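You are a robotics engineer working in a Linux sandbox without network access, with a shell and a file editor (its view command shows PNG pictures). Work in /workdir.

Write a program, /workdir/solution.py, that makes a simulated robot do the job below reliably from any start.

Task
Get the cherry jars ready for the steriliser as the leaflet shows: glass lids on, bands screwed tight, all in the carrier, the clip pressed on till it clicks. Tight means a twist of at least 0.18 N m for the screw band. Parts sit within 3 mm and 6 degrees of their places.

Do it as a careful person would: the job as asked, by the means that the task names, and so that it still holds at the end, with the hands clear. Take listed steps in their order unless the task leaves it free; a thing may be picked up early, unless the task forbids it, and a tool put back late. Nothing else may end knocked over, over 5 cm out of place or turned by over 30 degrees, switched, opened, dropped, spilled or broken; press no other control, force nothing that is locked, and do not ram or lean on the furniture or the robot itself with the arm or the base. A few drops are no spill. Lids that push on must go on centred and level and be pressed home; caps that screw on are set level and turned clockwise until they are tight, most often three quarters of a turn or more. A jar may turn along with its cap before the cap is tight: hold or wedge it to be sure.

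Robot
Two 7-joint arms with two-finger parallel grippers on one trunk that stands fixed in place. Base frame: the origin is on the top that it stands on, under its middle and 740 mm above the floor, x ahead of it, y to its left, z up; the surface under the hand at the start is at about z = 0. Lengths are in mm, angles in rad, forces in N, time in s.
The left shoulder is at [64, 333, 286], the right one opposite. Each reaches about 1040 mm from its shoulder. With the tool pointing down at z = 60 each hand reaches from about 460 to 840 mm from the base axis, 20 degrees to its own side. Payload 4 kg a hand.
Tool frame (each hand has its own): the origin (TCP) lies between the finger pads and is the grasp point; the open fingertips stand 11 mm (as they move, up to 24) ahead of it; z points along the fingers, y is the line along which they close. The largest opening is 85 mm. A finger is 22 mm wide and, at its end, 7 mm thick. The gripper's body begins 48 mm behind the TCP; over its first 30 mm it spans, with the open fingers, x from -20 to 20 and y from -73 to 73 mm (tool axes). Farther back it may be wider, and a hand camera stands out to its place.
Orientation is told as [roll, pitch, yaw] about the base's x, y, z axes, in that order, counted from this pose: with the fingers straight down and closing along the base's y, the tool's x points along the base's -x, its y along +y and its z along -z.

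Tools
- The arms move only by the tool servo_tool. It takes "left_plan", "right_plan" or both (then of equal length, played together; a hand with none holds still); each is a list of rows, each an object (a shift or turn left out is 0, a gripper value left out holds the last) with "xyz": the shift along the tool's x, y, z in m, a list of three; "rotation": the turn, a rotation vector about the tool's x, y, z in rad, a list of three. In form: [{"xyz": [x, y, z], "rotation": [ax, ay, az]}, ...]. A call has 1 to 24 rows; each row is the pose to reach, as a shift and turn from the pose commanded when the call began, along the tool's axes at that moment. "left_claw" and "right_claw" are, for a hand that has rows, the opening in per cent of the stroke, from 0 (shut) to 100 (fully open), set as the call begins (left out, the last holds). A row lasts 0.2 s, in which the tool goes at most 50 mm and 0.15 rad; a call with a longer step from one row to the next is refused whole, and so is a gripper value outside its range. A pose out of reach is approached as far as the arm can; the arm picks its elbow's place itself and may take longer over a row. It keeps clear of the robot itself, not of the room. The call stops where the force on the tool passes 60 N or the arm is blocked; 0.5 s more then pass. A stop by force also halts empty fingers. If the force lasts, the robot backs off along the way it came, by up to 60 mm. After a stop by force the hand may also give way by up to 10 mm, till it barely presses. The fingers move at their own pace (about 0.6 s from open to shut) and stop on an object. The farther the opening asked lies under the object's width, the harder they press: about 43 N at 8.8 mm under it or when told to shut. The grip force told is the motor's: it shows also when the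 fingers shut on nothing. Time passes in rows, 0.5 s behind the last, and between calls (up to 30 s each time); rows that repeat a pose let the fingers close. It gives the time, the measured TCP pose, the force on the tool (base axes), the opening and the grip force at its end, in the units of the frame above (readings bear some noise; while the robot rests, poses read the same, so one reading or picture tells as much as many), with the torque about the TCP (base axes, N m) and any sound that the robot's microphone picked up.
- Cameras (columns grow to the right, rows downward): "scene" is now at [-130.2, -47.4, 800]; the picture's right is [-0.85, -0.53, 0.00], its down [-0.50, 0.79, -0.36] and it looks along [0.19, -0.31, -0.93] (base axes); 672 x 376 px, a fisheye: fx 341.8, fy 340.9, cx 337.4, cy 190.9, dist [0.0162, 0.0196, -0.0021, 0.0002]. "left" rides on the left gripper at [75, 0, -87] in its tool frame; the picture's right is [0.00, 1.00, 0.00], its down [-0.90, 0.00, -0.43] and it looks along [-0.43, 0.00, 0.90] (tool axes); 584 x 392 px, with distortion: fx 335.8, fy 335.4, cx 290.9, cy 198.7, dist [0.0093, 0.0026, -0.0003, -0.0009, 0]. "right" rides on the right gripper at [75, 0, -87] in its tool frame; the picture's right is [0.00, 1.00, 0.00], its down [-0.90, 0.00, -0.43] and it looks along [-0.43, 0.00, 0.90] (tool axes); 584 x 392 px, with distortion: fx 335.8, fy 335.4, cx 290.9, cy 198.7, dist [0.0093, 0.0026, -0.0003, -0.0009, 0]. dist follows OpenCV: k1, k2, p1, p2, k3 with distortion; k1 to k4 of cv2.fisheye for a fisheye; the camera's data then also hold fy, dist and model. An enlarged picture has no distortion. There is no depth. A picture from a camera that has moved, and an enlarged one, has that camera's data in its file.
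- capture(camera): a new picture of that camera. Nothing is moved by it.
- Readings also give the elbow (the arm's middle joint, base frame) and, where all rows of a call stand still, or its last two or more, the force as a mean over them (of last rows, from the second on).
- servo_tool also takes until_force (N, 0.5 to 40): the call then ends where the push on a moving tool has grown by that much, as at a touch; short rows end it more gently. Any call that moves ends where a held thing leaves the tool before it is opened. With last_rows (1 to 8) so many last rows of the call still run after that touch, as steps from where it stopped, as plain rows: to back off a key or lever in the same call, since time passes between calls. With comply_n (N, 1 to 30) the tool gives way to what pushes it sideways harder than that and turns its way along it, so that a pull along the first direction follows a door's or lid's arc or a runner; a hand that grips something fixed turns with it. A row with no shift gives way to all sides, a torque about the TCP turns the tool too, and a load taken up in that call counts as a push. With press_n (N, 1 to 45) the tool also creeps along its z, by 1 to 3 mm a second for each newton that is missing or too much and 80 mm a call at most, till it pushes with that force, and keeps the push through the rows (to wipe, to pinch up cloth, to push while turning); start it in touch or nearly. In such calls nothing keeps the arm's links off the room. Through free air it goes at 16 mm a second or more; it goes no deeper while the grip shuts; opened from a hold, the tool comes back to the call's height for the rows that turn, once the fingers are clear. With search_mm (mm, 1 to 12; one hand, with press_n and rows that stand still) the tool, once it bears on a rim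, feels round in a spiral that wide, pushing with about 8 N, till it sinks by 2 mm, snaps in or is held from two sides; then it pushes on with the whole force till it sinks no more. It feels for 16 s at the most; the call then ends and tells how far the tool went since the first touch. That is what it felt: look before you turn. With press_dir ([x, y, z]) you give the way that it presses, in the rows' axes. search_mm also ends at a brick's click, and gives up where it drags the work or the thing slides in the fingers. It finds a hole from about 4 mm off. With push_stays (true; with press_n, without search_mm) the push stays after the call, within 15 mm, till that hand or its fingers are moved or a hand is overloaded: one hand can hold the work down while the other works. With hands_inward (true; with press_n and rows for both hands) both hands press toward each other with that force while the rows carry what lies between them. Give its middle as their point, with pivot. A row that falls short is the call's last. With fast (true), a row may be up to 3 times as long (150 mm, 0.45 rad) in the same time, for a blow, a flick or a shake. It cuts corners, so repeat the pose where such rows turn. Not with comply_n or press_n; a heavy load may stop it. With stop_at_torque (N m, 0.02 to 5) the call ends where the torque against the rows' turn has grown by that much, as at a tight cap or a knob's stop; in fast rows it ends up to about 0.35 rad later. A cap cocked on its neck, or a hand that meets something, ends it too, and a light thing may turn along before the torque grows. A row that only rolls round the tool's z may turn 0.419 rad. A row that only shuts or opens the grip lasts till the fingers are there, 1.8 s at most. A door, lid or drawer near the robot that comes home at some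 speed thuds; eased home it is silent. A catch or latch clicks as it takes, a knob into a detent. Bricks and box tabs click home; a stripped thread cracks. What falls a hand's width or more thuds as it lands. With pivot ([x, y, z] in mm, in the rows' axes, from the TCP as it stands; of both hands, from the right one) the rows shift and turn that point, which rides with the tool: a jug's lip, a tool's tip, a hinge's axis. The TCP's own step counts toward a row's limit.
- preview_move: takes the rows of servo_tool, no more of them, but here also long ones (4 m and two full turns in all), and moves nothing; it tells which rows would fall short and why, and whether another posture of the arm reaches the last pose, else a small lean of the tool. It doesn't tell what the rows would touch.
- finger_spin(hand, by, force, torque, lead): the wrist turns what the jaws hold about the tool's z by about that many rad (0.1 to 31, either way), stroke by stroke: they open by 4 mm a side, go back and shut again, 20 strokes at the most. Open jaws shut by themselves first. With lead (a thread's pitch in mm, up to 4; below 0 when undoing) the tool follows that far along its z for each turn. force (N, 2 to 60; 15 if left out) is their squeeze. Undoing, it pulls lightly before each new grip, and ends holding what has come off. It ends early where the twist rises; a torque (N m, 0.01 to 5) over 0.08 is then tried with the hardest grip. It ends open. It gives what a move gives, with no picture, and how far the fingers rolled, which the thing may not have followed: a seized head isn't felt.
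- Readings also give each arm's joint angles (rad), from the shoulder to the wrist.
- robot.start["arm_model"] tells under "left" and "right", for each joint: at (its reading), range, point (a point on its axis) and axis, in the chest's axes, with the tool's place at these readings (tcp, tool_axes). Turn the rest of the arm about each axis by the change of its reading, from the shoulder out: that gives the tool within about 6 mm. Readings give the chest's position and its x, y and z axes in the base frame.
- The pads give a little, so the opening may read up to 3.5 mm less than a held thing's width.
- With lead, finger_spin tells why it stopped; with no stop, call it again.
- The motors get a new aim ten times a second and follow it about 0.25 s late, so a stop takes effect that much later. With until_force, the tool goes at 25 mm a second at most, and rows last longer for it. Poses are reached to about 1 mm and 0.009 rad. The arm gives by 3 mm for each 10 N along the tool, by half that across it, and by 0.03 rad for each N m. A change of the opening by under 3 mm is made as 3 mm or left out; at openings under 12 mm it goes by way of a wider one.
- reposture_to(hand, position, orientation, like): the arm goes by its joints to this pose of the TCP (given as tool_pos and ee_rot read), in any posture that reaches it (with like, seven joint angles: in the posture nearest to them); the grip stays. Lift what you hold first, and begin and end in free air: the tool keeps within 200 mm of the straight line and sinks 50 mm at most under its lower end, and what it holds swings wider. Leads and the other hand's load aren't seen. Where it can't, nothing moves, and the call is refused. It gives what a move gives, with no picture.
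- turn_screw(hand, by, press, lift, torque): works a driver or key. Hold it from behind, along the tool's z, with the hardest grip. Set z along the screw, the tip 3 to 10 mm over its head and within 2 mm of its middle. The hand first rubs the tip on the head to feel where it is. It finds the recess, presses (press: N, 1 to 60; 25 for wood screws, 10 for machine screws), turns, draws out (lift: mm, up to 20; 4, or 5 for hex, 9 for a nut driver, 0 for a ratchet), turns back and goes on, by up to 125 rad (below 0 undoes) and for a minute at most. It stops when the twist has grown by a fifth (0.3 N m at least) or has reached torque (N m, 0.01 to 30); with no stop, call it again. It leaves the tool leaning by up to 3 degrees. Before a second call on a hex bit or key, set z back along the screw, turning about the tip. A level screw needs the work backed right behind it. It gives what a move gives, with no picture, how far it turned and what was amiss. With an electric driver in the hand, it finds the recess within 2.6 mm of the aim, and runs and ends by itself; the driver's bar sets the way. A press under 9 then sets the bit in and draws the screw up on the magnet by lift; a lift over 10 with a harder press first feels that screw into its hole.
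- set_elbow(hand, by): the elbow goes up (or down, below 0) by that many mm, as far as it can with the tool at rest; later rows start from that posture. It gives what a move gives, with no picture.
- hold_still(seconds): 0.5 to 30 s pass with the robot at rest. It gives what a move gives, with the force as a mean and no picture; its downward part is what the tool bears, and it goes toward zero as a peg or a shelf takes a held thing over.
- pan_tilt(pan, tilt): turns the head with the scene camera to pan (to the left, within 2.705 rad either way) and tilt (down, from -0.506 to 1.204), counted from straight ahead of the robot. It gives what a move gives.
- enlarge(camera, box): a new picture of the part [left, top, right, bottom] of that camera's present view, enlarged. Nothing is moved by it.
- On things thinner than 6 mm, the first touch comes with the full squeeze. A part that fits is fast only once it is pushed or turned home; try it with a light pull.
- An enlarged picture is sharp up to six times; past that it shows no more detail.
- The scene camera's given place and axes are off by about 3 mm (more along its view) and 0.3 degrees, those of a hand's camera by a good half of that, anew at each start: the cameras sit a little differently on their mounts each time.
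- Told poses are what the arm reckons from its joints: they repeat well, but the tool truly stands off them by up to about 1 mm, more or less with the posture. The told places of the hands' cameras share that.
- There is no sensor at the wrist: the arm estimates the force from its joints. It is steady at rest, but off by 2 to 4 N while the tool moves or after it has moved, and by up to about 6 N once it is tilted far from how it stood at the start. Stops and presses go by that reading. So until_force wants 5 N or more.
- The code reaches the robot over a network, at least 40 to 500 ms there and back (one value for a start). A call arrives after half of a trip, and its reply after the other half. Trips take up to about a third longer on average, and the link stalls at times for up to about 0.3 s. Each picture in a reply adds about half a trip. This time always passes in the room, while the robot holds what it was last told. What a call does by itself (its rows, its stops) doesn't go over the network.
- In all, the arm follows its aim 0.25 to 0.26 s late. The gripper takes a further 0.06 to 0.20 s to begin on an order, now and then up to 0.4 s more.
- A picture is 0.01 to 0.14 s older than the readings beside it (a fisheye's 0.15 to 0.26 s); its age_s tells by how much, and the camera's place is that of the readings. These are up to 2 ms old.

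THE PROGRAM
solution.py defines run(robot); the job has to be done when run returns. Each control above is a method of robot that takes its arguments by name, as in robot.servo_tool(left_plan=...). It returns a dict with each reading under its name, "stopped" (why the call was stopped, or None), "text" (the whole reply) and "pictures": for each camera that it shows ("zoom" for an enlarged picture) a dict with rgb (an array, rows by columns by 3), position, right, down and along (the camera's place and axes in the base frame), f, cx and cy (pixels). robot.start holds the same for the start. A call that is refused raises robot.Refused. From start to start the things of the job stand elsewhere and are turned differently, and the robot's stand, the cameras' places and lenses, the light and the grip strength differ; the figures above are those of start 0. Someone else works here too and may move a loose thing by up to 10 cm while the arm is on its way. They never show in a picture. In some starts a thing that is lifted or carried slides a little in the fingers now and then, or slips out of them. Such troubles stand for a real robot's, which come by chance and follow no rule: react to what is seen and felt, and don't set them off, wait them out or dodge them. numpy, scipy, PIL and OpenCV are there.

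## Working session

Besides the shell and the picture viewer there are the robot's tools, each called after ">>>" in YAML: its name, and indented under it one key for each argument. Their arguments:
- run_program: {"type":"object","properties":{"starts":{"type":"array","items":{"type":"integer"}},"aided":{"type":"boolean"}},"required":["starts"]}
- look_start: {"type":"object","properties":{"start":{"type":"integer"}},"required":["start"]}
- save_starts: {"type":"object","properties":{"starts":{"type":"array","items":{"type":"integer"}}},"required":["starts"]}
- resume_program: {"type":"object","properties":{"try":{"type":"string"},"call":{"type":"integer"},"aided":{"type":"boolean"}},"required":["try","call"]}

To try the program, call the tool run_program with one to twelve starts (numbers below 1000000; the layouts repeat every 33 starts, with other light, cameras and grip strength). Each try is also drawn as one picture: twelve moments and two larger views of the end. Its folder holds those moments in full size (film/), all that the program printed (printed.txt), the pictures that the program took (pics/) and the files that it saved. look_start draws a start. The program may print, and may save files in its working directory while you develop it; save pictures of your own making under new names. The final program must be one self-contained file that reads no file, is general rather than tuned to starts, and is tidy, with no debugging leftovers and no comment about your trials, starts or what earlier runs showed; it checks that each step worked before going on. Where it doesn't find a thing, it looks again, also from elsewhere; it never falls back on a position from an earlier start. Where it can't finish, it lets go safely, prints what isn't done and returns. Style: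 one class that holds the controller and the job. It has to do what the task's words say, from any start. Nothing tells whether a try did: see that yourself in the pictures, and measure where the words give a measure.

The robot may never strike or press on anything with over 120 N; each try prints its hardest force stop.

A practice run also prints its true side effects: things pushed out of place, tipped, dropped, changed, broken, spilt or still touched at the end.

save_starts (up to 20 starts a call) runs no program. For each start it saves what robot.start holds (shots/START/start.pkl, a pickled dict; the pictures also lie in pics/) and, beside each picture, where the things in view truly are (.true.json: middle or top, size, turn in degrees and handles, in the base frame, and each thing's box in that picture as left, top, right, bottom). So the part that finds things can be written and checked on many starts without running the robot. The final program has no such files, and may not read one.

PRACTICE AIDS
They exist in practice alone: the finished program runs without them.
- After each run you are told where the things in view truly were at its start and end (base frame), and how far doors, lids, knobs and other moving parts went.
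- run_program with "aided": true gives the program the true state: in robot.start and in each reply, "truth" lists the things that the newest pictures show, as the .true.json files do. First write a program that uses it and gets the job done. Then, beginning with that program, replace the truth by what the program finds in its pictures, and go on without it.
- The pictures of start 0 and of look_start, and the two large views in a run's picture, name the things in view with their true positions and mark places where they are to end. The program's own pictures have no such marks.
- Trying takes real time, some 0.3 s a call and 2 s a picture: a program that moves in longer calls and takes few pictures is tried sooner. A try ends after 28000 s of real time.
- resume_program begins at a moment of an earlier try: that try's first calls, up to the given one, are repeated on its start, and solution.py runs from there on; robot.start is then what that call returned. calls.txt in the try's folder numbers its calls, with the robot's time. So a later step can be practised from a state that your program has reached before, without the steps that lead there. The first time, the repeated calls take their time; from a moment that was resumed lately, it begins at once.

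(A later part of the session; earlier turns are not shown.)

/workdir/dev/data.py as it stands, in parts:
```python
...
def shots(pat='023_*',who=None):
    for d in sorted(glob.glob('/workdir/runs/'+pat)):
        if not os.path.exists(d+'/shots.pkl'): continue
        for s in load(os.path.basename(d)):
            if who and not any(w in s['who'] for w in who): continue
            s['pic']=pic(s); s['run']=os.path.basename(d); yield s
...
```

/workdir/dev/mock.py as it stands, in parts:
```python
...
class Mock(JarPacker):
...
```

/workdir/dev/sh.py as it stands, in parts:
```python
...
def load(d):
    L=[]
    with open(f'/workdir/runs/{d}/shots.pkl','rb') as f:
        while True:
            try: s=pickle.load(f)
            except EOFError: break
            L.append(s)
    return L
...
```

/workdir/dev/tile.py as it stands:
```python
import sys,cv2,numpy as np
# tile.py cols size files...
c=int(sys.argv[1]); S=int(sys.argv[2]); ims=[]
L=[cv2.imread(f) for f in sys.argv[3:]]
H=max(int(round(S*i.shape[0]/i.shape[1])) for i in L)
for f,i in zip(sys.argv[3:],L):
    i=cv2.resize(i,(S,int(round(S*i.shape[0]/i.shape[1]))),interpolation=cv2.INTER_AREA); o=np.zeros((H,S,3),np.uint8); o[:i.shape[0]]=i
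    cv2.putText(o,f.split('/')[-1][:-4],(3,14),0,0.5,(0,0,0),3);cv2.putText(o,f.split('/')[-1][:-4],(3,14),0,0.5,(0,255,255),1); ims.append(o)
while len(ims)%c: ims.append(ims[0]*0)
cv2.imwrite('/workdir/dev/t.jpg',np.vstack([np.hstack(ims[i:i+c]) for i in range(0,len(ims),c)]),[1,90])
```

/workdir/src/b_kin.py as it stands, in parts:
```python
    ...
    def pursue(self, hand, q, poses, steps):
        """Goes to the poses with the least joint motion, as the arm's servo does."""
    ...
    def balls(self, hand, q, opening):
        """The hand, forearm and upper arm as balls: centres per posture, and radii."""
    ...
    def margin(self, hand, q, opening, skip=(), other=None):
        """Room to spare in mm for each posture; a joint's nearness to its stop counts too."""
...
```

View /workdir/runs/043_start330/film.png

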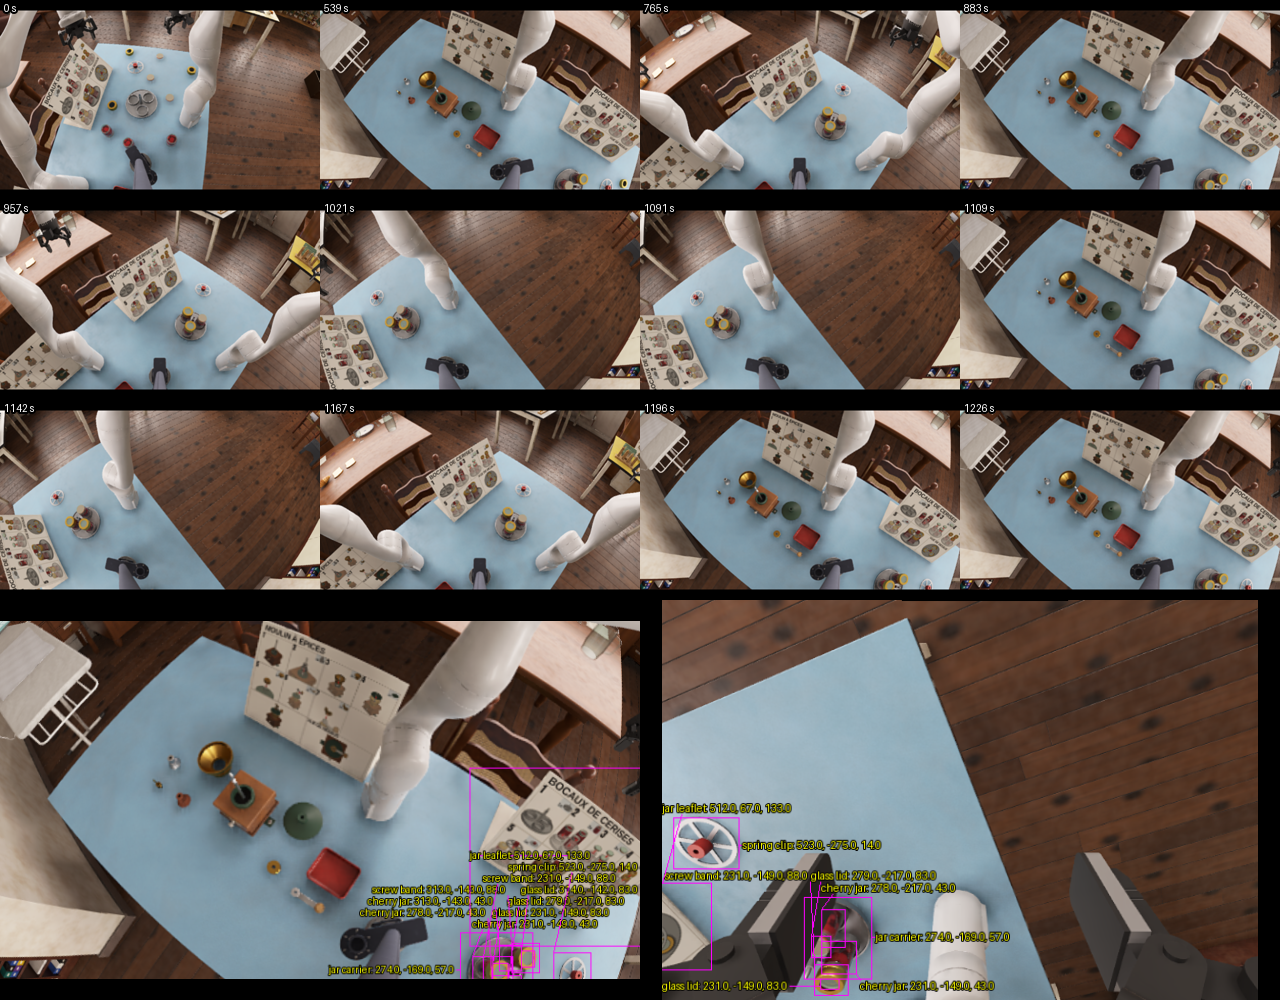

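>>> run_program:
  starts: [337,330]
  aided: true

```text
start 337: the program ran to its end; ended at 146 s after 64 calls; force stops 0; side effects: none; picture: runs/044_start337/film.png
truly, at the start (base frame, mm): jar carrier middle [111.0, 138.0, 57.0], turned -57.0 degrees; cherry jar middle [-106.0, 175.0, 39.0], turned 47.0 degrees; glass lid middle [218.0, -29.0, 7.0], turned 108.0 degrees; cherry jar middle [-110.0, 400.0, 39.0], turned -87.0 degrees; glass lid middle [429.0, -94.0, 7.0], turned 83.0 degrees; cherry jar middle [-50.0, 239.0, 39.0], turned 136.0 degrees; glass lid middle [202.0, -139.0, 7.0], turned -3.0 degrees; screw band middle [86.0, -106.0, 11.0], turned 114.0 degrees; screw band middle [256.0, 188.0, 11.0], turned 18.0 degrees; screw band middle [156.0, -218.0, 11.0], turned 115.0 degrees; spring clip middle [326.0, 40.0, 14.0], turned -13.0 degrees; jar leaflet middle [350.0, 331.0, 133.0], turned -50.0 degrees
truly, at the end (base frame, mm): jar carrier middle [111.0, 138.0, 57.0], turned -57.0 degrees; cherry jar middle [152.0, 165.0, 43.0], turned 50.0 degrees; glass lid middle [218.0, -29.0, 7.0], turned 108.0 degrees; cherry jar middle [-110.0, 400.0, 39.0], turned -87.0 degrees; cherry jar middle [69.0, 160.0, 43.0], turned 92.0 degrees; screw band middle [86.0, -106.0, 11.0], turned 114.0 degrees; screw band middle [256.0, 188.0, 11.0], turned 18.0 degrees; screw band middle [156.0, -218.0, 11.0], turned 115.0 degrees; spring clip middle [326.0, 40.0, 14.0], turned -13.0 degrees; scrap dish middle [-222.0, 518.0, 11.0], turned -52.0 degrees; crank middle [-302.0, 474.0, 17.0], turned -52.0 degrees; domed lid middle [-252.0, 671.0, 18.0], turned -52.0 degrees; knurled nut middle [-357.0, 578.0, 6.0], turned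 -52.0 degrees
Not finished: the right arm finds no way out. Left to do: 1 jar(s) to put in place, 3 lid(s) to put in place, 3 band(s) to put in place, 1 clip(s) to put in place, 3 band(s) to tighten, the clip to press on.

start 330: the program ran to its end; ended at 1075 s after 522 calls; force stops 0; side effects: none; picture: runs/044_start330/film.png
truly, at the start (base frame, mm): jar carrier middle [276.0, -173.0, 57.0], turned -55.0 degrees; cherry jar middle [10.0, -183.0, 39.0], turned 40.0 degrees; glass lid middle [509.0, -452.0, 7.0], turned -80.0 degrees; cherry jar middle [109.0, -4.0, 39.0], turned 32.0 degrees; glass lid middle [395.0, -307.0, 7.0], turned -29.0 degrees; cherry jar middle [225.0, 58.0, 39.0], turned 151.0 degrees; glass lid middle [218.0, -323.0, 7.0], turned 31.0 degrees; screw band middle [354.0, -29.0, 11.0], turned 47.0 degrees; screw band middle [298.0, -547.0, 11.0], turned -103.0 degrees; screw band middle [659.0, -303.0, 11.0], turned 34.0 degrees; spring clip middle [523.0, -275.0, 14.0], turned -46.0 degrees; jar leaflet middle [512.0, 67.0, 133.0], turned -44.0 degrees
truly, at the end (base frame, mm): jar carrier middle [277.0, -174.0, 57.0], turned -54.0 degrees; cherry jar middle [233.0, -156.0, 43.0], turned -30.0 degrees; glass lid middle [232.0, -155.0, 83.0], turned -99.0 degrees; cherry jar middle [282.0, -223.0, 43.0], turned -114.0 degrees; glass lid middle [282.0, -222.0, 83.0], turned -79.0 degrees; cherry jar middle [316.0, -147.0, 43.0], turned 77.0 degrees; glass lid middle [317.0, -147.0, 83.0], turned -14.0 degrees; screw band middle [316.0, -147.0, 81.0], turned 141.0 degrees; screw band middle [282.0, -223.0, 81.0], turned 44.0 degrees; screw band middle [233.0, -156.0, 81.0], turned 155.0 degrees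; spring clip middle [277.0, -174.0, 107.0], turned 4.0 degrees; jar leaflet middle [512.0, 67.0, 133.0], turned -44.0 degrees
```

```bash
cd /workdir && grep TABLE runs/044_start337/log.txt | cut -c1-700; tail -22 runs/044_start337/log.txt | cut -c1-330; echo ======; grep -n "EVENT\|ODD\|TABLE" runs/044_start330/log.txt | cut -c1-420
```

```text
TABLE 5 4s car [102.58 135.2    0.55] [('band', [249.0, 185.0], 0.0), ('band', [150.0, -213.0], 0.0), ('band', [90.0, -101.0], 0.0), ('jar', [-118.0, 398.0], 0.0), ('jar', [-55.0, 241.0], 0.0), ('clip', [334.0, 46.0], 0.0), ('lid', [434.0, -89.0], 0.0), ('jar', [-112.0, 176.0], 0.0), ('lid', [193.0, -143.0], 0.0), ('lid', [226.0, -23.0], 0.0)] [[-214.13, 900.81, 0.72, 220.0], [278.89, 273.03, 0.74, 215.0]] 26
RESULT confirm 
RESULT put jar 
49 114s rise<travel<send<approach<fetch R 1 {} [152.4, 165.7, 175.4] [-0.002, -0.169, -2.569] F [0.5, 0.8, -1.5] Tz 0.03 0.12 w 64.4 q3 -0.003 
50 117s rise<travel<send<approach<fetch R 3 {} [151.6, 165.2, 300.3] [-0.002, -0.169, -2.567] F [0.4, 1.2, -0.3] Tz -0.1 0.11 w 64.4 q3 -0.01 
51 120s swing<travel<send<approach<fetch R 0 {} [60.1, 184.6, 368.5] [-0.025, -0.094, -2.829] F [0.3, 0.9, 0.4] Tz -0.13 0.11 w 64.4 q3 -0.019 
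52 125s swing<travel<send<approach<fetch R 0 {} [-144.4, 171.6, 197.8] [0.37, 0.044, 2.464] F [-0.1, 0.3, -0.9] Tz -0.04 0.13 w 64.4 q3 -0.201 
53 128s swing<travel<send<approach<fetch R 0 {} [-117.3, 395.9, 199.9] [0.002, -0.33, 2.093] F [1.7, 1.1, -0.7] Tz 0.1 0.12 w 64.4 q3 -0.019 
54 reachable<approach<fetch preview_move {} ['every row is in reach']
55 129s sight<fetch R 2 {'right_claw': 84.7} [-116.8, 395.8, 129.5] [0.002, -0.331, 2.093] F [0.9, 0.5, 0.0] Tz 0.14 0.13 w 72.4 q3 -0.021 
56 look<sight<fetch PIC right
SPOT sight jar ok con 0.64 col 0.85 moved [8.8, 2.3] true ([-0.7, -0.3, 0.0], 0, -87.0)
RESULT sight jar 
57 131s take<fetch R 1 {'right_claw': 84.7} [-108.4, 397.8, 129.3] [0.002, -0.331, 2.093] F [1.4, 0.9, -1.3] Tz -0.06 0.12 w 72.4 q3 -0.024 
58 134s feel<take R 14 {'until_force': 8} [-108.0, 398.0, 78.7] [0.002, -0.33, 2.093] F [2.0, 0.7, -1.0] Tz 0.12 0.14 w 72.4 q3 -0.024 ['right hand out of reach, approached as far as the arm can: row 10 (row 10: the arm would meet the other arm']
59 135s feel<take R 5 {'until_force': 8} [-108.0, 398.1, 78.9] [0.002, -0.332, 2.093] F [2.0, 0.7, -1.1] Tz 0.12 0.13 w 72.4 q3 -0.024 ['right hand out of reach, approached as far as the arm can: row 1 (row 1: the arm would meet the other arm']
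EVENT fail take jar 
EVENT survey start_over
60 136s grip<survey<survey<start_over<fetch L 1 {'left_claw': 100.0} [233.9, 689.9, 430.1] [0.002, 0.003, -2.025] F [0.7, -1.0, -1.5] Tz 0.12 0.12 w 85.2 q3 -0.01 
61 138s rise<travel<park<survey<survey R 3 {} [-108.5, 398.0, 148.2] [0.002, -0.332, 2.093] F [1.3, 0.3, -0.9] Tz 0.07 0.12 w 72.4 q3 -0.009 ['right hand out of reach, approached as far as the arm can: row 3 (row 3: the arm would meet the other arm']
62 140s rise<travel<park<survey<survey R 4 {} [-108.4, 397.9, 148.2] [0.002, -0.332, 2.093] F [1.4, 0.4, -0.8] Tz 0.06 0.12 w 72.4 q3 -0.01 ['right hand out of reach, approached as far as the arm can: row 1 (row 1: the arm would meet the other arm']
63 143s rise<travel<park<survey<survey R 6 {} [-108.5, 397.9, 148.2] [0.002, -0.332, 2.093] F [1.3, 0.3, -0.8] Tz 0.08 0.12 w 72.4 q3 -0.01 ['right hand out of reach, approached as far as the arm can: row 1 (row 1: the arm would meet the other arm']
64 146s rise<let_go R 3 {} [-108.5, 397.9, 148.2] [0.002, -0.332, 2.093] F [1.3, 0.4, -0.8] Tz 0.06 0.14 w 72.4 q3 -0.01 ['right hand out of reach, approached as far as the arm can: row 1 (row 1: the arm would meet the other arm']
======
1:EVENT survey run
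18:TABLE 5 5s car [ 281.31 -173.83    0.62] [('band', [295.0, -539.0], 0.0), ('band', [362.0, -29.0], 0.0), ('band', [646.0, -303.0], 0.0), ('jar', [234.0, 59.0], 0.0), ('clip', [523.0, -276.0], 0.0), ('jar', [10.0, -178.0], 0.0), ('lid', [509.0, -452.0], 0.0), ('lid', [220.0, -325.0], 0.0), ('lid', [395.0, -308.0], 0.0), ('jar', [-56.0, 164.0], 0.0)] [[456.42, -2.77, 0.82, 225.0], [-132.27, 540.1, 0.9, 220.0]] 34
19:ODD []
72:EVENT survey fetch
86:TABLE 5 4s car [ 276.58 -173.71    0.62] [('band', [362.0, -29.0], 0.0), ('band', [295.0, -539.0], 0.0), ('band', [646.0, -303.0], 0.0), ('clip', [523.0, -276.0], 0.0), ('lid', [509.0, -452.0], 0.0), ('lid', [220.0, -325.0], 0.0), ('lid', [395.0, -308.0], 0.0), ('jar', [-56.0, 164.0], 0.0)] [[456.42, -2.77, 0.82, 225.0], [-132.27, 540.1, 0.9, 220.0]] 36
95:TABLE 9 8s car [ 276.58 -173.71    0.62] [('band', [294.0, -539.0], 0.0), ('band', [362.0, -29.0], 0.0), ('band', [668.0, -304.0], 0.0), ('clip', [524.0, -274.0], 0.0), ('lid', [397.0, -307.0], 0.0), ('lid', [220.0, -323.0], 0.0), ('lid', [511.0, -452.0], 0.0), ('jar', [-56.0, 164.0], 0.0)] [[449.13, 2.47, 0.81, 215.0], [-129.77, 538.6, 0.87, 225.0]] 37
105:TABLE 13 12s car [ 276.58 -173.71    0.62] [('band', [362.0, -29.0], 0.0), ('band', [294.0, -539.0], 0.0), ('band', [647.0, -303.0], 0.0), ('clip', [524.0, -274.0], 0.0), ('lid', [397.0, -307.0], 0.0), ('lid', [220.0, -323.0], 0.0), ('lid', [511.0, -452.0], 0.0), ('jar', [-56.0, 164.0], 0.0)] [[449.13, 2.22, 0.81, 215.0], [-129.47, 538.67, 0.87, 225.0]] 43
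115:TABLE 17 14s car [ 276.58 -173.71    0.62] [('band', [362.0, -29.0], 0.0), ('band', [294.0, -539.0], 0.0), ('band', [647.0, -303.0], 0.0), ('clip', [524.0, -274.0], 0.0), ('lid', [397.0, -307.0], 0.0), ('lid', [220.0, -323.0], 0.0), ('lid', [511.0, -452.0], 0.0), ('jar', [-56.0, 164.0], 0.0)] [[449.13, 2.22, 0.81, 215.0], [-129.47, 538.67, 0.87, 225.0]] 43
125:TABLE 21 18s car [ 276.58 -173.71    0.62] [('band', [362.0, -29.0], 0.0), ('band', [294.0, -539.0], 0.0), ('band', [647.0, -303.0], 0.0), ('clip', [524.0, -274.0], 0.0), ('lid', [397.0, -307.0], 0.0), ('lid', [220.0, -323.0], 0.0), ('lid', [511.0, -452.0], 0.0), ('jar', [-56.0, 164.0], 0.0)] [[449.13, 2.22, 0.81, 215.0], [-125.63, 535.46, 0.87, 220.0]] 40
135:TABLE 25 20s car [ 276.58 -173.71    0.62] [('band', [362.0, -29.0], 0.0), ('band', [294.0, -539.0], 0.0), ('band', [647.0, -303.0], 0.0), ('clip', [524.0, -274.0], 0.0), ('lid', [397.0, -307.0], 0.0), ('lid', [220.0, -323.0], 0.0), ('lid', [511.0, -452.0], 0.0), ('jar', [110.0, -4.0], 0.0)] [[449.13, 2.22, 0.81, 215.0], [-125.63, 535.46, 0.87, 220.0]] 30
145:TABLE 29 24s car [ 276.58 -173.71    0.62] [('band', [362.0, -29.0], 0.0), ('band', [294.0, -539.0], 0.0), ('band', [647.0, -303.0], 0.0), ('clip', [524.0, -274.0], 0.0), ('jar', [109.0, -4.0], 0.0), ('lid', [397.0, -307.0], 0.0), ('lid', [220.0, -323.0], 0.0), ('lid', [511.0, -452.0], 0.0)] [[449.13, 2.22, 0.81, 215.0], [-125.63, 535.46, 0.87, 220.0]] 30
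146:ODD []
608:EVENT fail put clip 
609:EVENT survey start_over
622:TABLE 5 2s car [ 277.97 -174.94    0.62] [('clip', [537.0, -264.0], 0.0)] [[456.42, -2.77, 0.82, 225.0], [-128.36, 536.98, 0.9, 225.0]] 31
623:ODD []
```

```bash
cd /workdir && cat src/e_survey.py
```

```text
    # ------------------------------------------------------------------ the survey

    def survey(self, thorough=False):
        """Parks both arms and finds everything on the table, looking again from elsewhere for what is missing."""
        for hand in SIDE:
            self.park(hand)
            self.grip(hand, 85)
            if not self.mounts[hand].any():
                self.calibrate(hand)
        views = [self.look(hand) for hand in SIDE] + self.look_round()
        self.read_table(views)
        for swing, hand in itertools.product(VANTAGES, ("right", "left")):
            if not (thorough or self.missing()):
                break
            if self.send(hand, self.posture(hand, self.park_pose(hand, swing)[None])[0]):
                views += [self.look(hand)] + self.look_round()
                self.read_table(views)
        if self.missing():
            self.read_table(views, 0.1)
        if self.carrier is None:
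            raise RuntimeError("the carrier is nowhere to be seen")

    def look_round(self):
        views = []
        for pan, tilt in ((-1.4, 1.2), (0.0, 1.0), (1.4, 1.2)):
            self.call("pan_tilt", pan=pan, tilt=tilt)
            views.append(self.look("scene"))
        return views

    def wanted(self, name):
        """How many parts of this kind have yet to go to the carrier."""
        if name == "clip":
            return int(not self.clip_on)
        return sum(name not in ring.holds for ring in self.rings)

    def missing(self):
        return self.carrier is None or len(self.loose) < sum(map(self.wanted, KINDS))

    def read_table(self, views, least=0.25):
        """Works out from these views what stands where; a part has to show with this rating at least."""
        seen = [self.visible(view, CELLS) for view in views]
        tables, blues, greys = (np.array([self.sample(view.shows[colour], self.project(view, CELLS)) * mask
                                          for view, mask in zip(views, seen)]) for colour in ("table", "blue", "grey"))
        bare, from_head = tables.max(0), [view.model == "fisheye" for view in views]
        patches = cv2.morphologyEx((blues.max(0) > 0.6).astype(np.uint8), cv2.MORPH_OPEN, np.ones((2, 2)))
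        _, labels, stats, _ = cv2.connectedComponentsWithStats(patches)
        top = CELLS[labels == 1 + stats[1:, cv2.CC_STAT_AREA].argmax()]
        self.table = cv2.minAreaRect(top[:, :2].astype(np.float32))
        known, self.carrier = self.carrier, None
        self.loose, self.leaflets, self.clutter = [], [], []
        self.find_leaflets(bare, tables[from_head].max(0), greys[from_head].max(0))
        self.find_carrier(views, known)
        self.find_parts(views, least)
        self.find_clutter(views, (bare < 0.3) & self.on_table(CELLS, 15), seen)

    def on_table(self, points, inset):
        """Which points lie at least this far inside the table's edges."""
        middle, size, degrees = self.table
        axes = Rotation.from_euler("z", degrees, degrees=True).as_matrix()[:2, :2]
        return (np.abs((points[..., :2] - middle) @ axes) < np.array(size) / 2 - inset).all(-1)

    def shaded(self, view, points, within):
        """Which points lie in or behind something that is known to stand on the table."""
        rays = view.eye - points
        way = points[:, None] + (rays / rays[:, 2:])[:, None] * np.arange(0, 280, 14)[:, None]
        return (self.distance(way) < within).any(1)

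    def find_leaflets(self, bare, table, paper):
        """From the head, leaflets show as long straight lines with bare table in front and paper behind."""
        deep, wide = np.meshgrid(np.arange(0, 900, CELL), np.arange(-1100, 1101, CELL), indexing="ij")
        lines = []
        _, size, degrees = self.table
        across = self.wrap(2 * np.radians(degrees + 90 * (size[0] > size[1]))) / 2
        for facing in across + np.arange(-0.2, 0.21, 0.02):
            c, s = np.cos(facing), np.sin(facing)
            places = np.stack([deep * c - wide * s, deep * s + wide * c], -1)
            cells = (places - CELLS[0, 0, :2]) / CELL
            gaps, front, face = (self.sample(chart, cells) for chart in (bare, table, paper))
            scores = self.on_table(places, 90) * np.prod([
                cv2.blur(np.roll(chart, -rows, 0), (31, 1))
                for chart, rows in ((front, -1), (face * (1 - front), 1), (face * (1 - front), 12))], 0)
            for row, column in np.argwhere((scores > 0.15) & (scores == cv2.dilate(scores, np.ones((21, 41))))):
                ends = np.flatnonzero(np.r_[1, gaps[row:row + 4, 1:-1].mean(0), 1] > 0.7)
                first = ends[ends < column].max(initial=max(column - 32, 0))
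                last = ends[ends > column].min(initial=min(column + 32, len(wide.T) - 1))
                if last - first > 37:
                    middle = places[row, [first, last]].mean(0)
                    lines.append((scores[row, column], *middle, facing, (last - first) * CELL / 2))
        for _, *leaflet in sorted(lines, reverse=True):
            if all(np.hypot(leaflet[0] - x, leaflet[1] - y) > 500 for x, y, _, _ in self.leaflets):
                self.leaflets.append(leaflet)

    def sightings(self, views, name, radius, height):
        """Places that look like such a thing, each with its rating and the view that shows it."""
        cells = CELLS[self.on_table(CELLS, 0)]
        feet = np.vstack([cells + [dx, dy, 0] for dx in (0, CELL / 2) for dy in (0, CELL / 2)])
        found = []
        for view in views:
            scores = self.likeness(view, name, feet, radius, height)
            scores[scores > 0] *= ~self.shaded(view, feet[scores > 0] + [0, 0, height], -8)
            for _ in range(6):
                foot = feet[scores.argmax()]
                if scores.max() <= 0:
                    break
                scores[np.linalg.norm(feet - foot, axis=1) < radius] = 0
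                foot, contrast = self.place(view, name, foot, 7)
                found.append((contrast * self.likeness(view, name, foot[None], radius, height)[0], foot, view))
        return found

    def find_carrier(self, views, known):
        """Finds the carrier, and how it is turned unless it still stands where it was known to be."""
        sightings = self.sightings(views, "carrier", 87, 11)
        rating, foot, view = max(sightings, key=lambda sighting: sighting[0], default=(0, None, None))
        if known is not None and (rating < 0.08 or np.linalg.norm(foot[:2] - known[:2]) < 14):
            self.carrier = known
        elif rating >= 0.08:
            turn = 0.0 if known is None else known[2]
            self.set_carrier(self.spot_carrier(view, np.r_[foot[:2], turn], 2, np.pi / 3))

    def set_carrier(self, place):
        """Takes note of the carrier's place and turn, if they were found."""
        if place is not None:
            self.carrier = place
            for ring, spot in zip(self.rings, Rotation.from_euler("z", place[2]).apply(RING_SPOTS)):
                ring.at = place[:2] + spot[:2]
        return place is not None

    def find_parts(self, views, least):
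        """Keeps the best sightings, as many of each kind as the job still needs."""
        found = [(rating * 0.6 ** len(self.missed(name, foot)), name, foot, view)
                 for name, kind in KINDS.items() if self.wanted(name)
                 for rating, foot, view in self.sightings(views, name, kind.radius, kind.height)]
        for rating, name, foot, view in sorted(found, key=lambda sighting: -sighting[0]):
            kind = KINDS[name]
            free = not self.shaded(view, foot + [[0, 0, kind.nip]], -8)[0] and all(
                np.linalg.norm(foot - part.at) > kind.radius + KINDS[part.kind].radius - 12 for part in self.loose)
            if rating > least and free and sum(part.kind == name for part in self.loose) < self.wanted(name):
                self.loose.append(SimpleNamespace(kind=name, shape=name, at=foot, heading=0.0))

    def find_clutter(self, views, covered, seen):
        """Whatever else covers the table becomes cylinders, as high as no view sees the table through them."""
        points = CELLS[covered]
        covered[covered] = np.any([mask[covered] & ~self.shaded(view, points, 6) for view, mask in zip(views, seen)], 0)
        depths = cv2.distanceTransform(cv2.morphologyEx(covered.astype(np.uint8), cv2.MORPH_OPEN, np.ones((2, 2))),
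                                       cv2.DIST_L2, 5)
        points, depths = CELLS[depths > 0], depths[depths > 0]
        levels = np.arange(10.0, 231, 10)
        above = points[:, None] + levels[:, None] * UP[:3]
        clear = np.any([self.sample(view.shows["table"], self.project(view, above)) * self.visible(view, above) > 0.6
                        for view in views], 0)
        tops = np.where(clear.any(1), levels[clear.argmax(1)], levels[-1])
        while depths.any():
            centre, radius = points[depths.argmax()], (depths.max() + 1.2) * CELL
            inside = np.linalg.norm(points - centre, axis=1) < radius - 4
            self.clutter.append((*centre[:2], radius, tops[inside].max() + 10))
            depths[inside] = 0
```

```bash
cd /workdir && sed -n '118,150p;212,230p' runs/043_start330/calls.txt | tr '\n' ';'; P=runs/043_start330/pics; python dev/tile.py 3 520 $P/141_right.png $P/147_right.png $P/170_right.png $P/246_right.png $P/261_scene.png $P/015_scene.png; for n in 147 170 246; do cat $P/${n}_right.json | tr -d ' \n' | cut -c1-200; echo; done
```

```text
118 339.2 s preview_move;119 340.2 s servo_tool;120 340.4 s capture;121 341.6 s servo_tool;122 345.3 s servo_tool;123 347.1 s servo_tool;124 352.1 s servo_tool;125 352.3 s capture;126 353.8 s preview_move;127 354.7 s servo_tool;128 360.0 s servo_tool;129 361.1 s servo_tool;130 361.9 s servo_tool;131 362.8 s servo_tool;132 364.6 s servo_tool;133 365.4 s servo_tool;134 366.3 s servo_tool;135 367.5 s servo_tool;136 368.4 s servo_tool;137 369.2 s servo_tool;138 370.5 s servo_tool;139 371.4 s servo_tool;140 372.2 s servo_tool;141 373.4 s servo_tool;142 374.3 s servo_tool;143 375.1 s servo_tool;144 376.4 s servo_tool;145 377.4 s servo_tool;146 378.6 s servo_tool;147 378.8 s capture;148 380.2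 s servo_tool;149 385.1 s reposture_to;150 388.4 s reposture_to;212 500.2 s servo_tool;213 501.4 s servo_tool;214 501.6 s capture;215 508.2 s reposture_to;216 508.4 s preview_move;217 509.4 s servo_tool;218 509.6 s capture;219 510.7 s servo_tool;220 514.6 s servo_tool;221 516.4 s servo_tool;222 519.0 s servo_tool;223 519.8 s servo_tool;224 521.1 s servo_tool;225 522.4 s servo_tool;226 523.2 s servo_tool;227 529.8 s reposture_to;228 530.9 s servo_tool;229 531.0 s capture;230 531.3 s capture;{"position":[349.9,-323.4,235.3],"right":[-0.8263,-0.5634,0.0018],"down":[-0.4035,0.5939,0.696],"along":[-0.3932,0.5743,-0.718],"f":335.8,"cx":290.9,"cy":198.7,"fy":335.4,"dist":[0.0093,0.0026,-0.0003

{"position":[337.8,-306.6,205.2],"right":[-0.8296,-0.5583,-0.0081],"down":[-0.4057,0.5927,0.6958],"along":[-0.3836,0.5805,-0.7182],"f":335.8,"cx":290.9,"cy":198.7,"fy":335.4,"dist":[0.0093,0.0026,-0.0

{"position":[229.0,-576.4,202.3],"right":[-0.5024,0.8646,0.001],"down":[0.7794,0.4524,0.4336],"along":[0.3746,0.2186,-0.9011],"f":335.8,"cx":290.9,"cy":198.7,"fy":335.4,"dist":[0.0093,0.0026,-0.0003,-
```

View /workdir/dev/t.jpg

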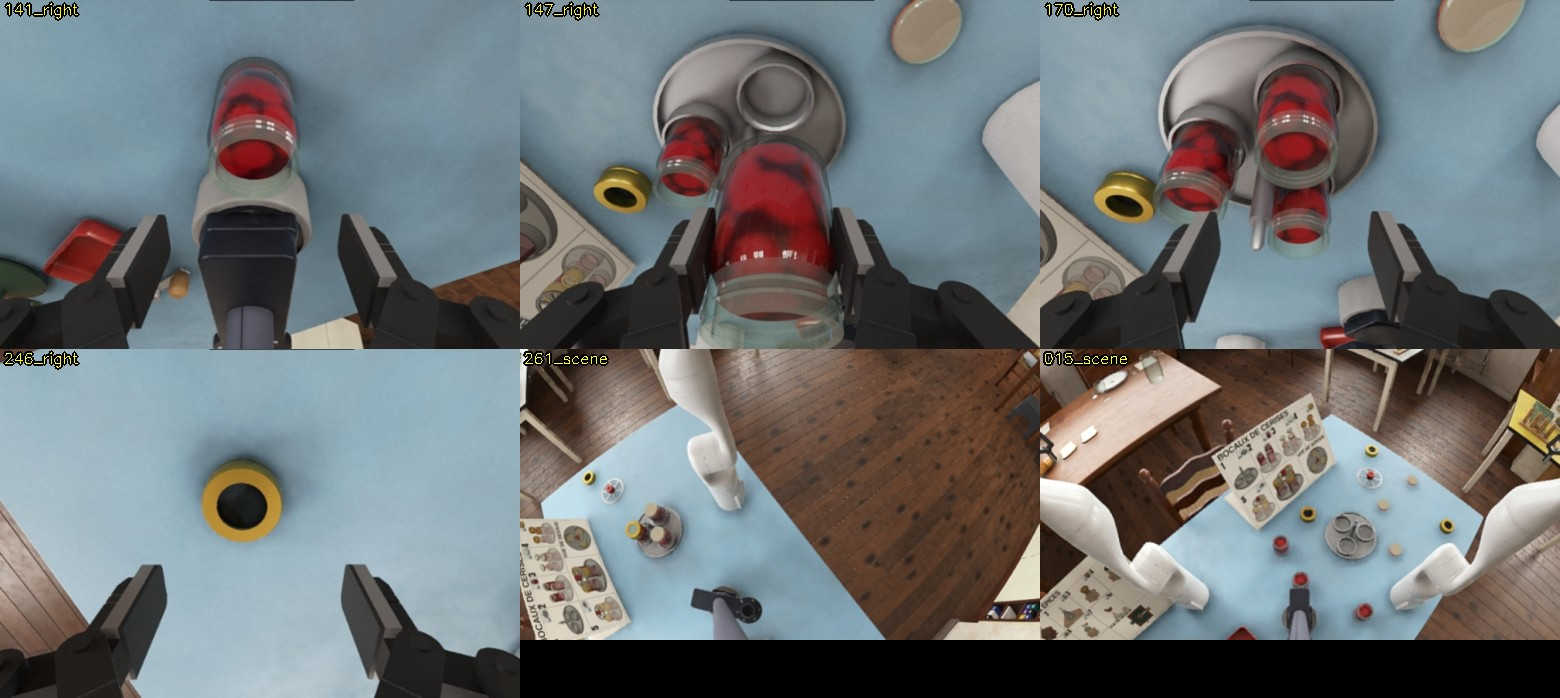

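```bash
cd /workdir && grep -l "meet the other arm" runs/*/log.txt | head -20; grep -h "meet the other arm\|robot's body" runs/03[5-9]*/log.txt runs/04*/log.txt | cut -c1-200 | head -30; cat > /tmp/t.py <<'E'
import sys; sys.path.insert(0,'/workdir/dev')
from mock import *
j=Mock(7)
import pickle
f=open('/workdir/runs/044_start337/shots.pkl','rb'); S=[]
while 1:
    try:S.append(pickle.load(f))
    except EOFError:break
s=S[-1]['s']; q=np.array([s['right_joint angles']]); print(q,s['left_joint angles'],j.parked['left'].round(2))
for x,y in((-116.8,395.8),(-108.4,398)):
  for z in(50,78.7,100,129,148.2,175,200,300):
    p=np.array([[x,y,z,2.093,-0.33]]); qq,_=j.pursue('right',q,p,8); c,r=j.balls('right',qq,72); c=c[0]
    a=j.arms['left']; d=np.hypot(*(c-a.shoulder)[:,:2].T)-r
    rod=np.linalg.norm(c-np.c_[np.tile(a.shoulder[:2],(len(c),1)),np.clip(c[:,2],a.shoulder[2]-75,a.shoulder[2])],axis=1)-r-68
    c2,r2=j.balls('left',j.parked['left'][None],85); D=np.linalg.norm(c[:,None]-c2[0],axis=2)-r[:,None]-r2; i,k=np.unravel_index(D.argmin(),D.shape)
    print(x,z,'margin',j.margin('right',qq,72,j.loose).round(1),'rod',rod.min().round(1),rod.argmin(),c[rod.argmin()].round(),'arm',D.min().round(1),i,k,c[i].round(),len(c))
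E
python /tmp/t.py
```

```text
runs/026_start126/log.txt
runs/035_start172/log.txt
runs/044_start337/log.txt
69 reachable<approach<fetch preview_move {} ['right hand would fall short: row 10, 11, 12, 13, 14, 15, 16, 17, 18, 19, 20, 21, 22, 23, 24 (row 10: the arm would meet the other arm']
35 reachable<approach<fetch preview_move {} ["right hand would fall short: row 18, 19, 20, 21, 22, 23, 24 (row 18: the arm would meet the robot's body"]
36 reachable<approach<fetch preview_move {} ["right hand would fall short: row 20, 21, 22, 23, 24 (row 20: the arm would meet the robot's body"]
95 reachable<approach<fetch preview_move {} ["left hand would fall short: row 17, 18, 19, 20, 21 (row 17: the arm would meet the robot's body"]
118 reachable<approach<fetch preview_move {} ["left hand would fall short: row 17, 18, 19, 20, 21 (row 17: the arm would meet the robot's body"]
179 reachable<approach<fetch preview_move {} ["left hand would fall short: row 17, 18, 19, 20, 21 (row 17: the arm would meet the robot's body"]
219 reachable<approach<fetch preview_move {} ["left hand would fall short: row 17, 18, 19, 20, 21 (row 17: the arm would meet the robot's body"]
242 reachable<approach<fetch preview_move {} ["left hand would fall short: row 17, 18, 19, 20, 21 (row 17: the arm would meet the robot's body"]
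128 reachable<approach<fetch preview_move {} ["left hand would fall short: row 20, 21, 22, 23, 24 (row 20: the arm would meet the robot's body"]
134 reachable<approach<fetch preview_move {} ["left hand would fall short: row 21, 22, 23, 24 (row 21: the arm would meet the robot's body"]
57 reachable<approach<fetch preview_move {} ["left hand would fall short: row 17, 18, 19, 20 (row 17: the arm would meet the robot's body"]
59 reachable<approach<fetch preview_move {} ["left hand would fall short: row 18, 19 (row 18: the arm would meet the robot's body"]
134 reachable<approach<fetch preview_move {} ["left hand would fall short: row 17, 18, 19, 20 (row 17: the arm would meet the robot's body"]
136 reachable<approach<fetch preview_move {} ["left hand would fall short: row 18, 19 (row 18: the arm would meet the robot's body"]
191 reachable<approach<fetch preview_move {} ["right hand would fall short: row 18, 19, 20, 21 (row 18: the arm would meet the robot's body"]
58 134s feel<take R 14 {'until_force': 8} [-108.0, 398.0, 78.7] [0.002, -0.33, 2.093] F [2.0, 0.7, -1.0] Tz 0.12 0.14 w 72.4 q3 -0.024 ['right hand out of reach, approached as far as the arm can: row 
59 135s feel<take R 5 {'until_force': 8} [-108.0, 398.1, 78.9] [0.002, -0.332, 2.093] F [2.0, 0.7, -1.1] Tz 0.12 0.13 w 72.4 q3 -0.024 ['right hand out of reach, approached as far as the arm can: row 
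61 138s rise<travel<park<survey<survey R 3 {} [-108.5, 398.0, 148.2] [0.002, -0.332, 2.093] F [1.3, 0.3, -0.9] Tz 0.07 0.12 w 72.4 q3 -0.009 ['right hand out of reach, approached as far as the arm can
62 140s rise<travel<park<survey<survey R 4 {} [-108.4, 397.9, 148.2] [0.002, -0.332, 2.093] F [1.4, 0.4, -0.8] Tz 0.06 0.12 w 72.4 q3 -0.01 ['right hand out of reach, approached as far as the arm can:
63 143s rise<travel<park<survey<survey R 6 {} [-108.5, 397.9, 148.2] [0.002, -0.332, 2.093] F [1.3, 0.3, -0.8] Tz 0.08 0.12 w 72.4 q3 -0.01 ['right hand out of reach, approached as far as the arm can:
64 146s rise<let_go R 3 {} [-108.5, 397.9, 148.2] [0.002, -0.332, 2.093] F [1.3, 0.4, -0.8] Tz 0.06 0.14 w 72.4 q3 -0.01 ['right hand out of reach, approached as far as the arm can: row 1 (row 1: the 
[[ 1.756  0.988 -0.021  0.89  -0.11   0.951 -2.763]] [-1.133, 0.209, -0.01, 1.227, 0.0, 1.702, 0.007] [-1.12  0.21  0.    1.22 -0.    1.71  0.  ]
-116.8 50 margin [-234.2] rod 15.6 31 [-43. 320. 179.] arm 30.4 35 45 [-67. 309. 342.] 46
-116.8 78.7 margin [-205.5] rod 10.8 31 [-43. 320. 208.] arm 29.5 35 44 [-67. 309. 371.] 46
-116.8 100 margin [-184.2] rod 10.7 31 [-43. 320. 229.] arm 31.6 35 44 [-67. 309. 392.] 46
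-116.8 129 margin [-155.2] rod 10.7 31 [-43. 320. 258.] arm 24.0 31 45 [-43. 320. 258.] 46
-116.8 148.2 margin [-136.] rod 10.7 31 [-43. 320. 277.] arm 20.5 31 45 [-43. 320. 277.] 46
-116.8 175 margin [-109.2] rod 12.3 31 [-43. 320. 304.] arm 21.7 31 45 [-43. 320. 304.] 46
-116.8 200 margin [-84.2] rod 19.3 31 [-43. 320. 329.] arm 29.0 31 45 [-43. 320. 329.] 46
-116.8 300 margin [15.8] rod 57.5 29 [-55. 305. 369.] arm 44.9 31 43 [-43. 320. 429.] 46
-108.4 50 margin [-234.2] rod 7.4 31 [-35. 322. 179.] arm 22.6 35 45 [-58. 311. 342.] 46
-108.4 78.7 margin [-205.5] rod 2.2 31 [-35. 322. 208.] arm 20.8 35 44 [-58. 311. 371.] 46
-108.4 100 margin [-184.2] rod 2.2 31 [-35. 322. 229.] arm 23.1 35 44 [-58. 311. 392.] 46
-108.4 129 margin [-155.2] rod 2.2 31 [-35. 322. 258.] arm 15.8 31 45 [-35. 322. 258.] 46
-108.4 148.2 margin [-136.] rod 2.2 31 [-35. 322. 277.] arm 12.0 31 45 [-35. 322. 277.] 46
-108.4 175 margin [-109.2] rod 3.8 31 [-35. 322. 304.] arm 13.3 31 45 [-35. 322. 304.] 46
-108.4 200 margin [-84.2] rod 11.4 31 [-35. 322. 329.] arm 21.2 31 45 [-35. 322. 329.] 46
-108.4 300 margin [15.8] rod 50.5 29 [-47. 307. 369.] arm 36.4 31 43 [-35. 322. 429.] 46
```

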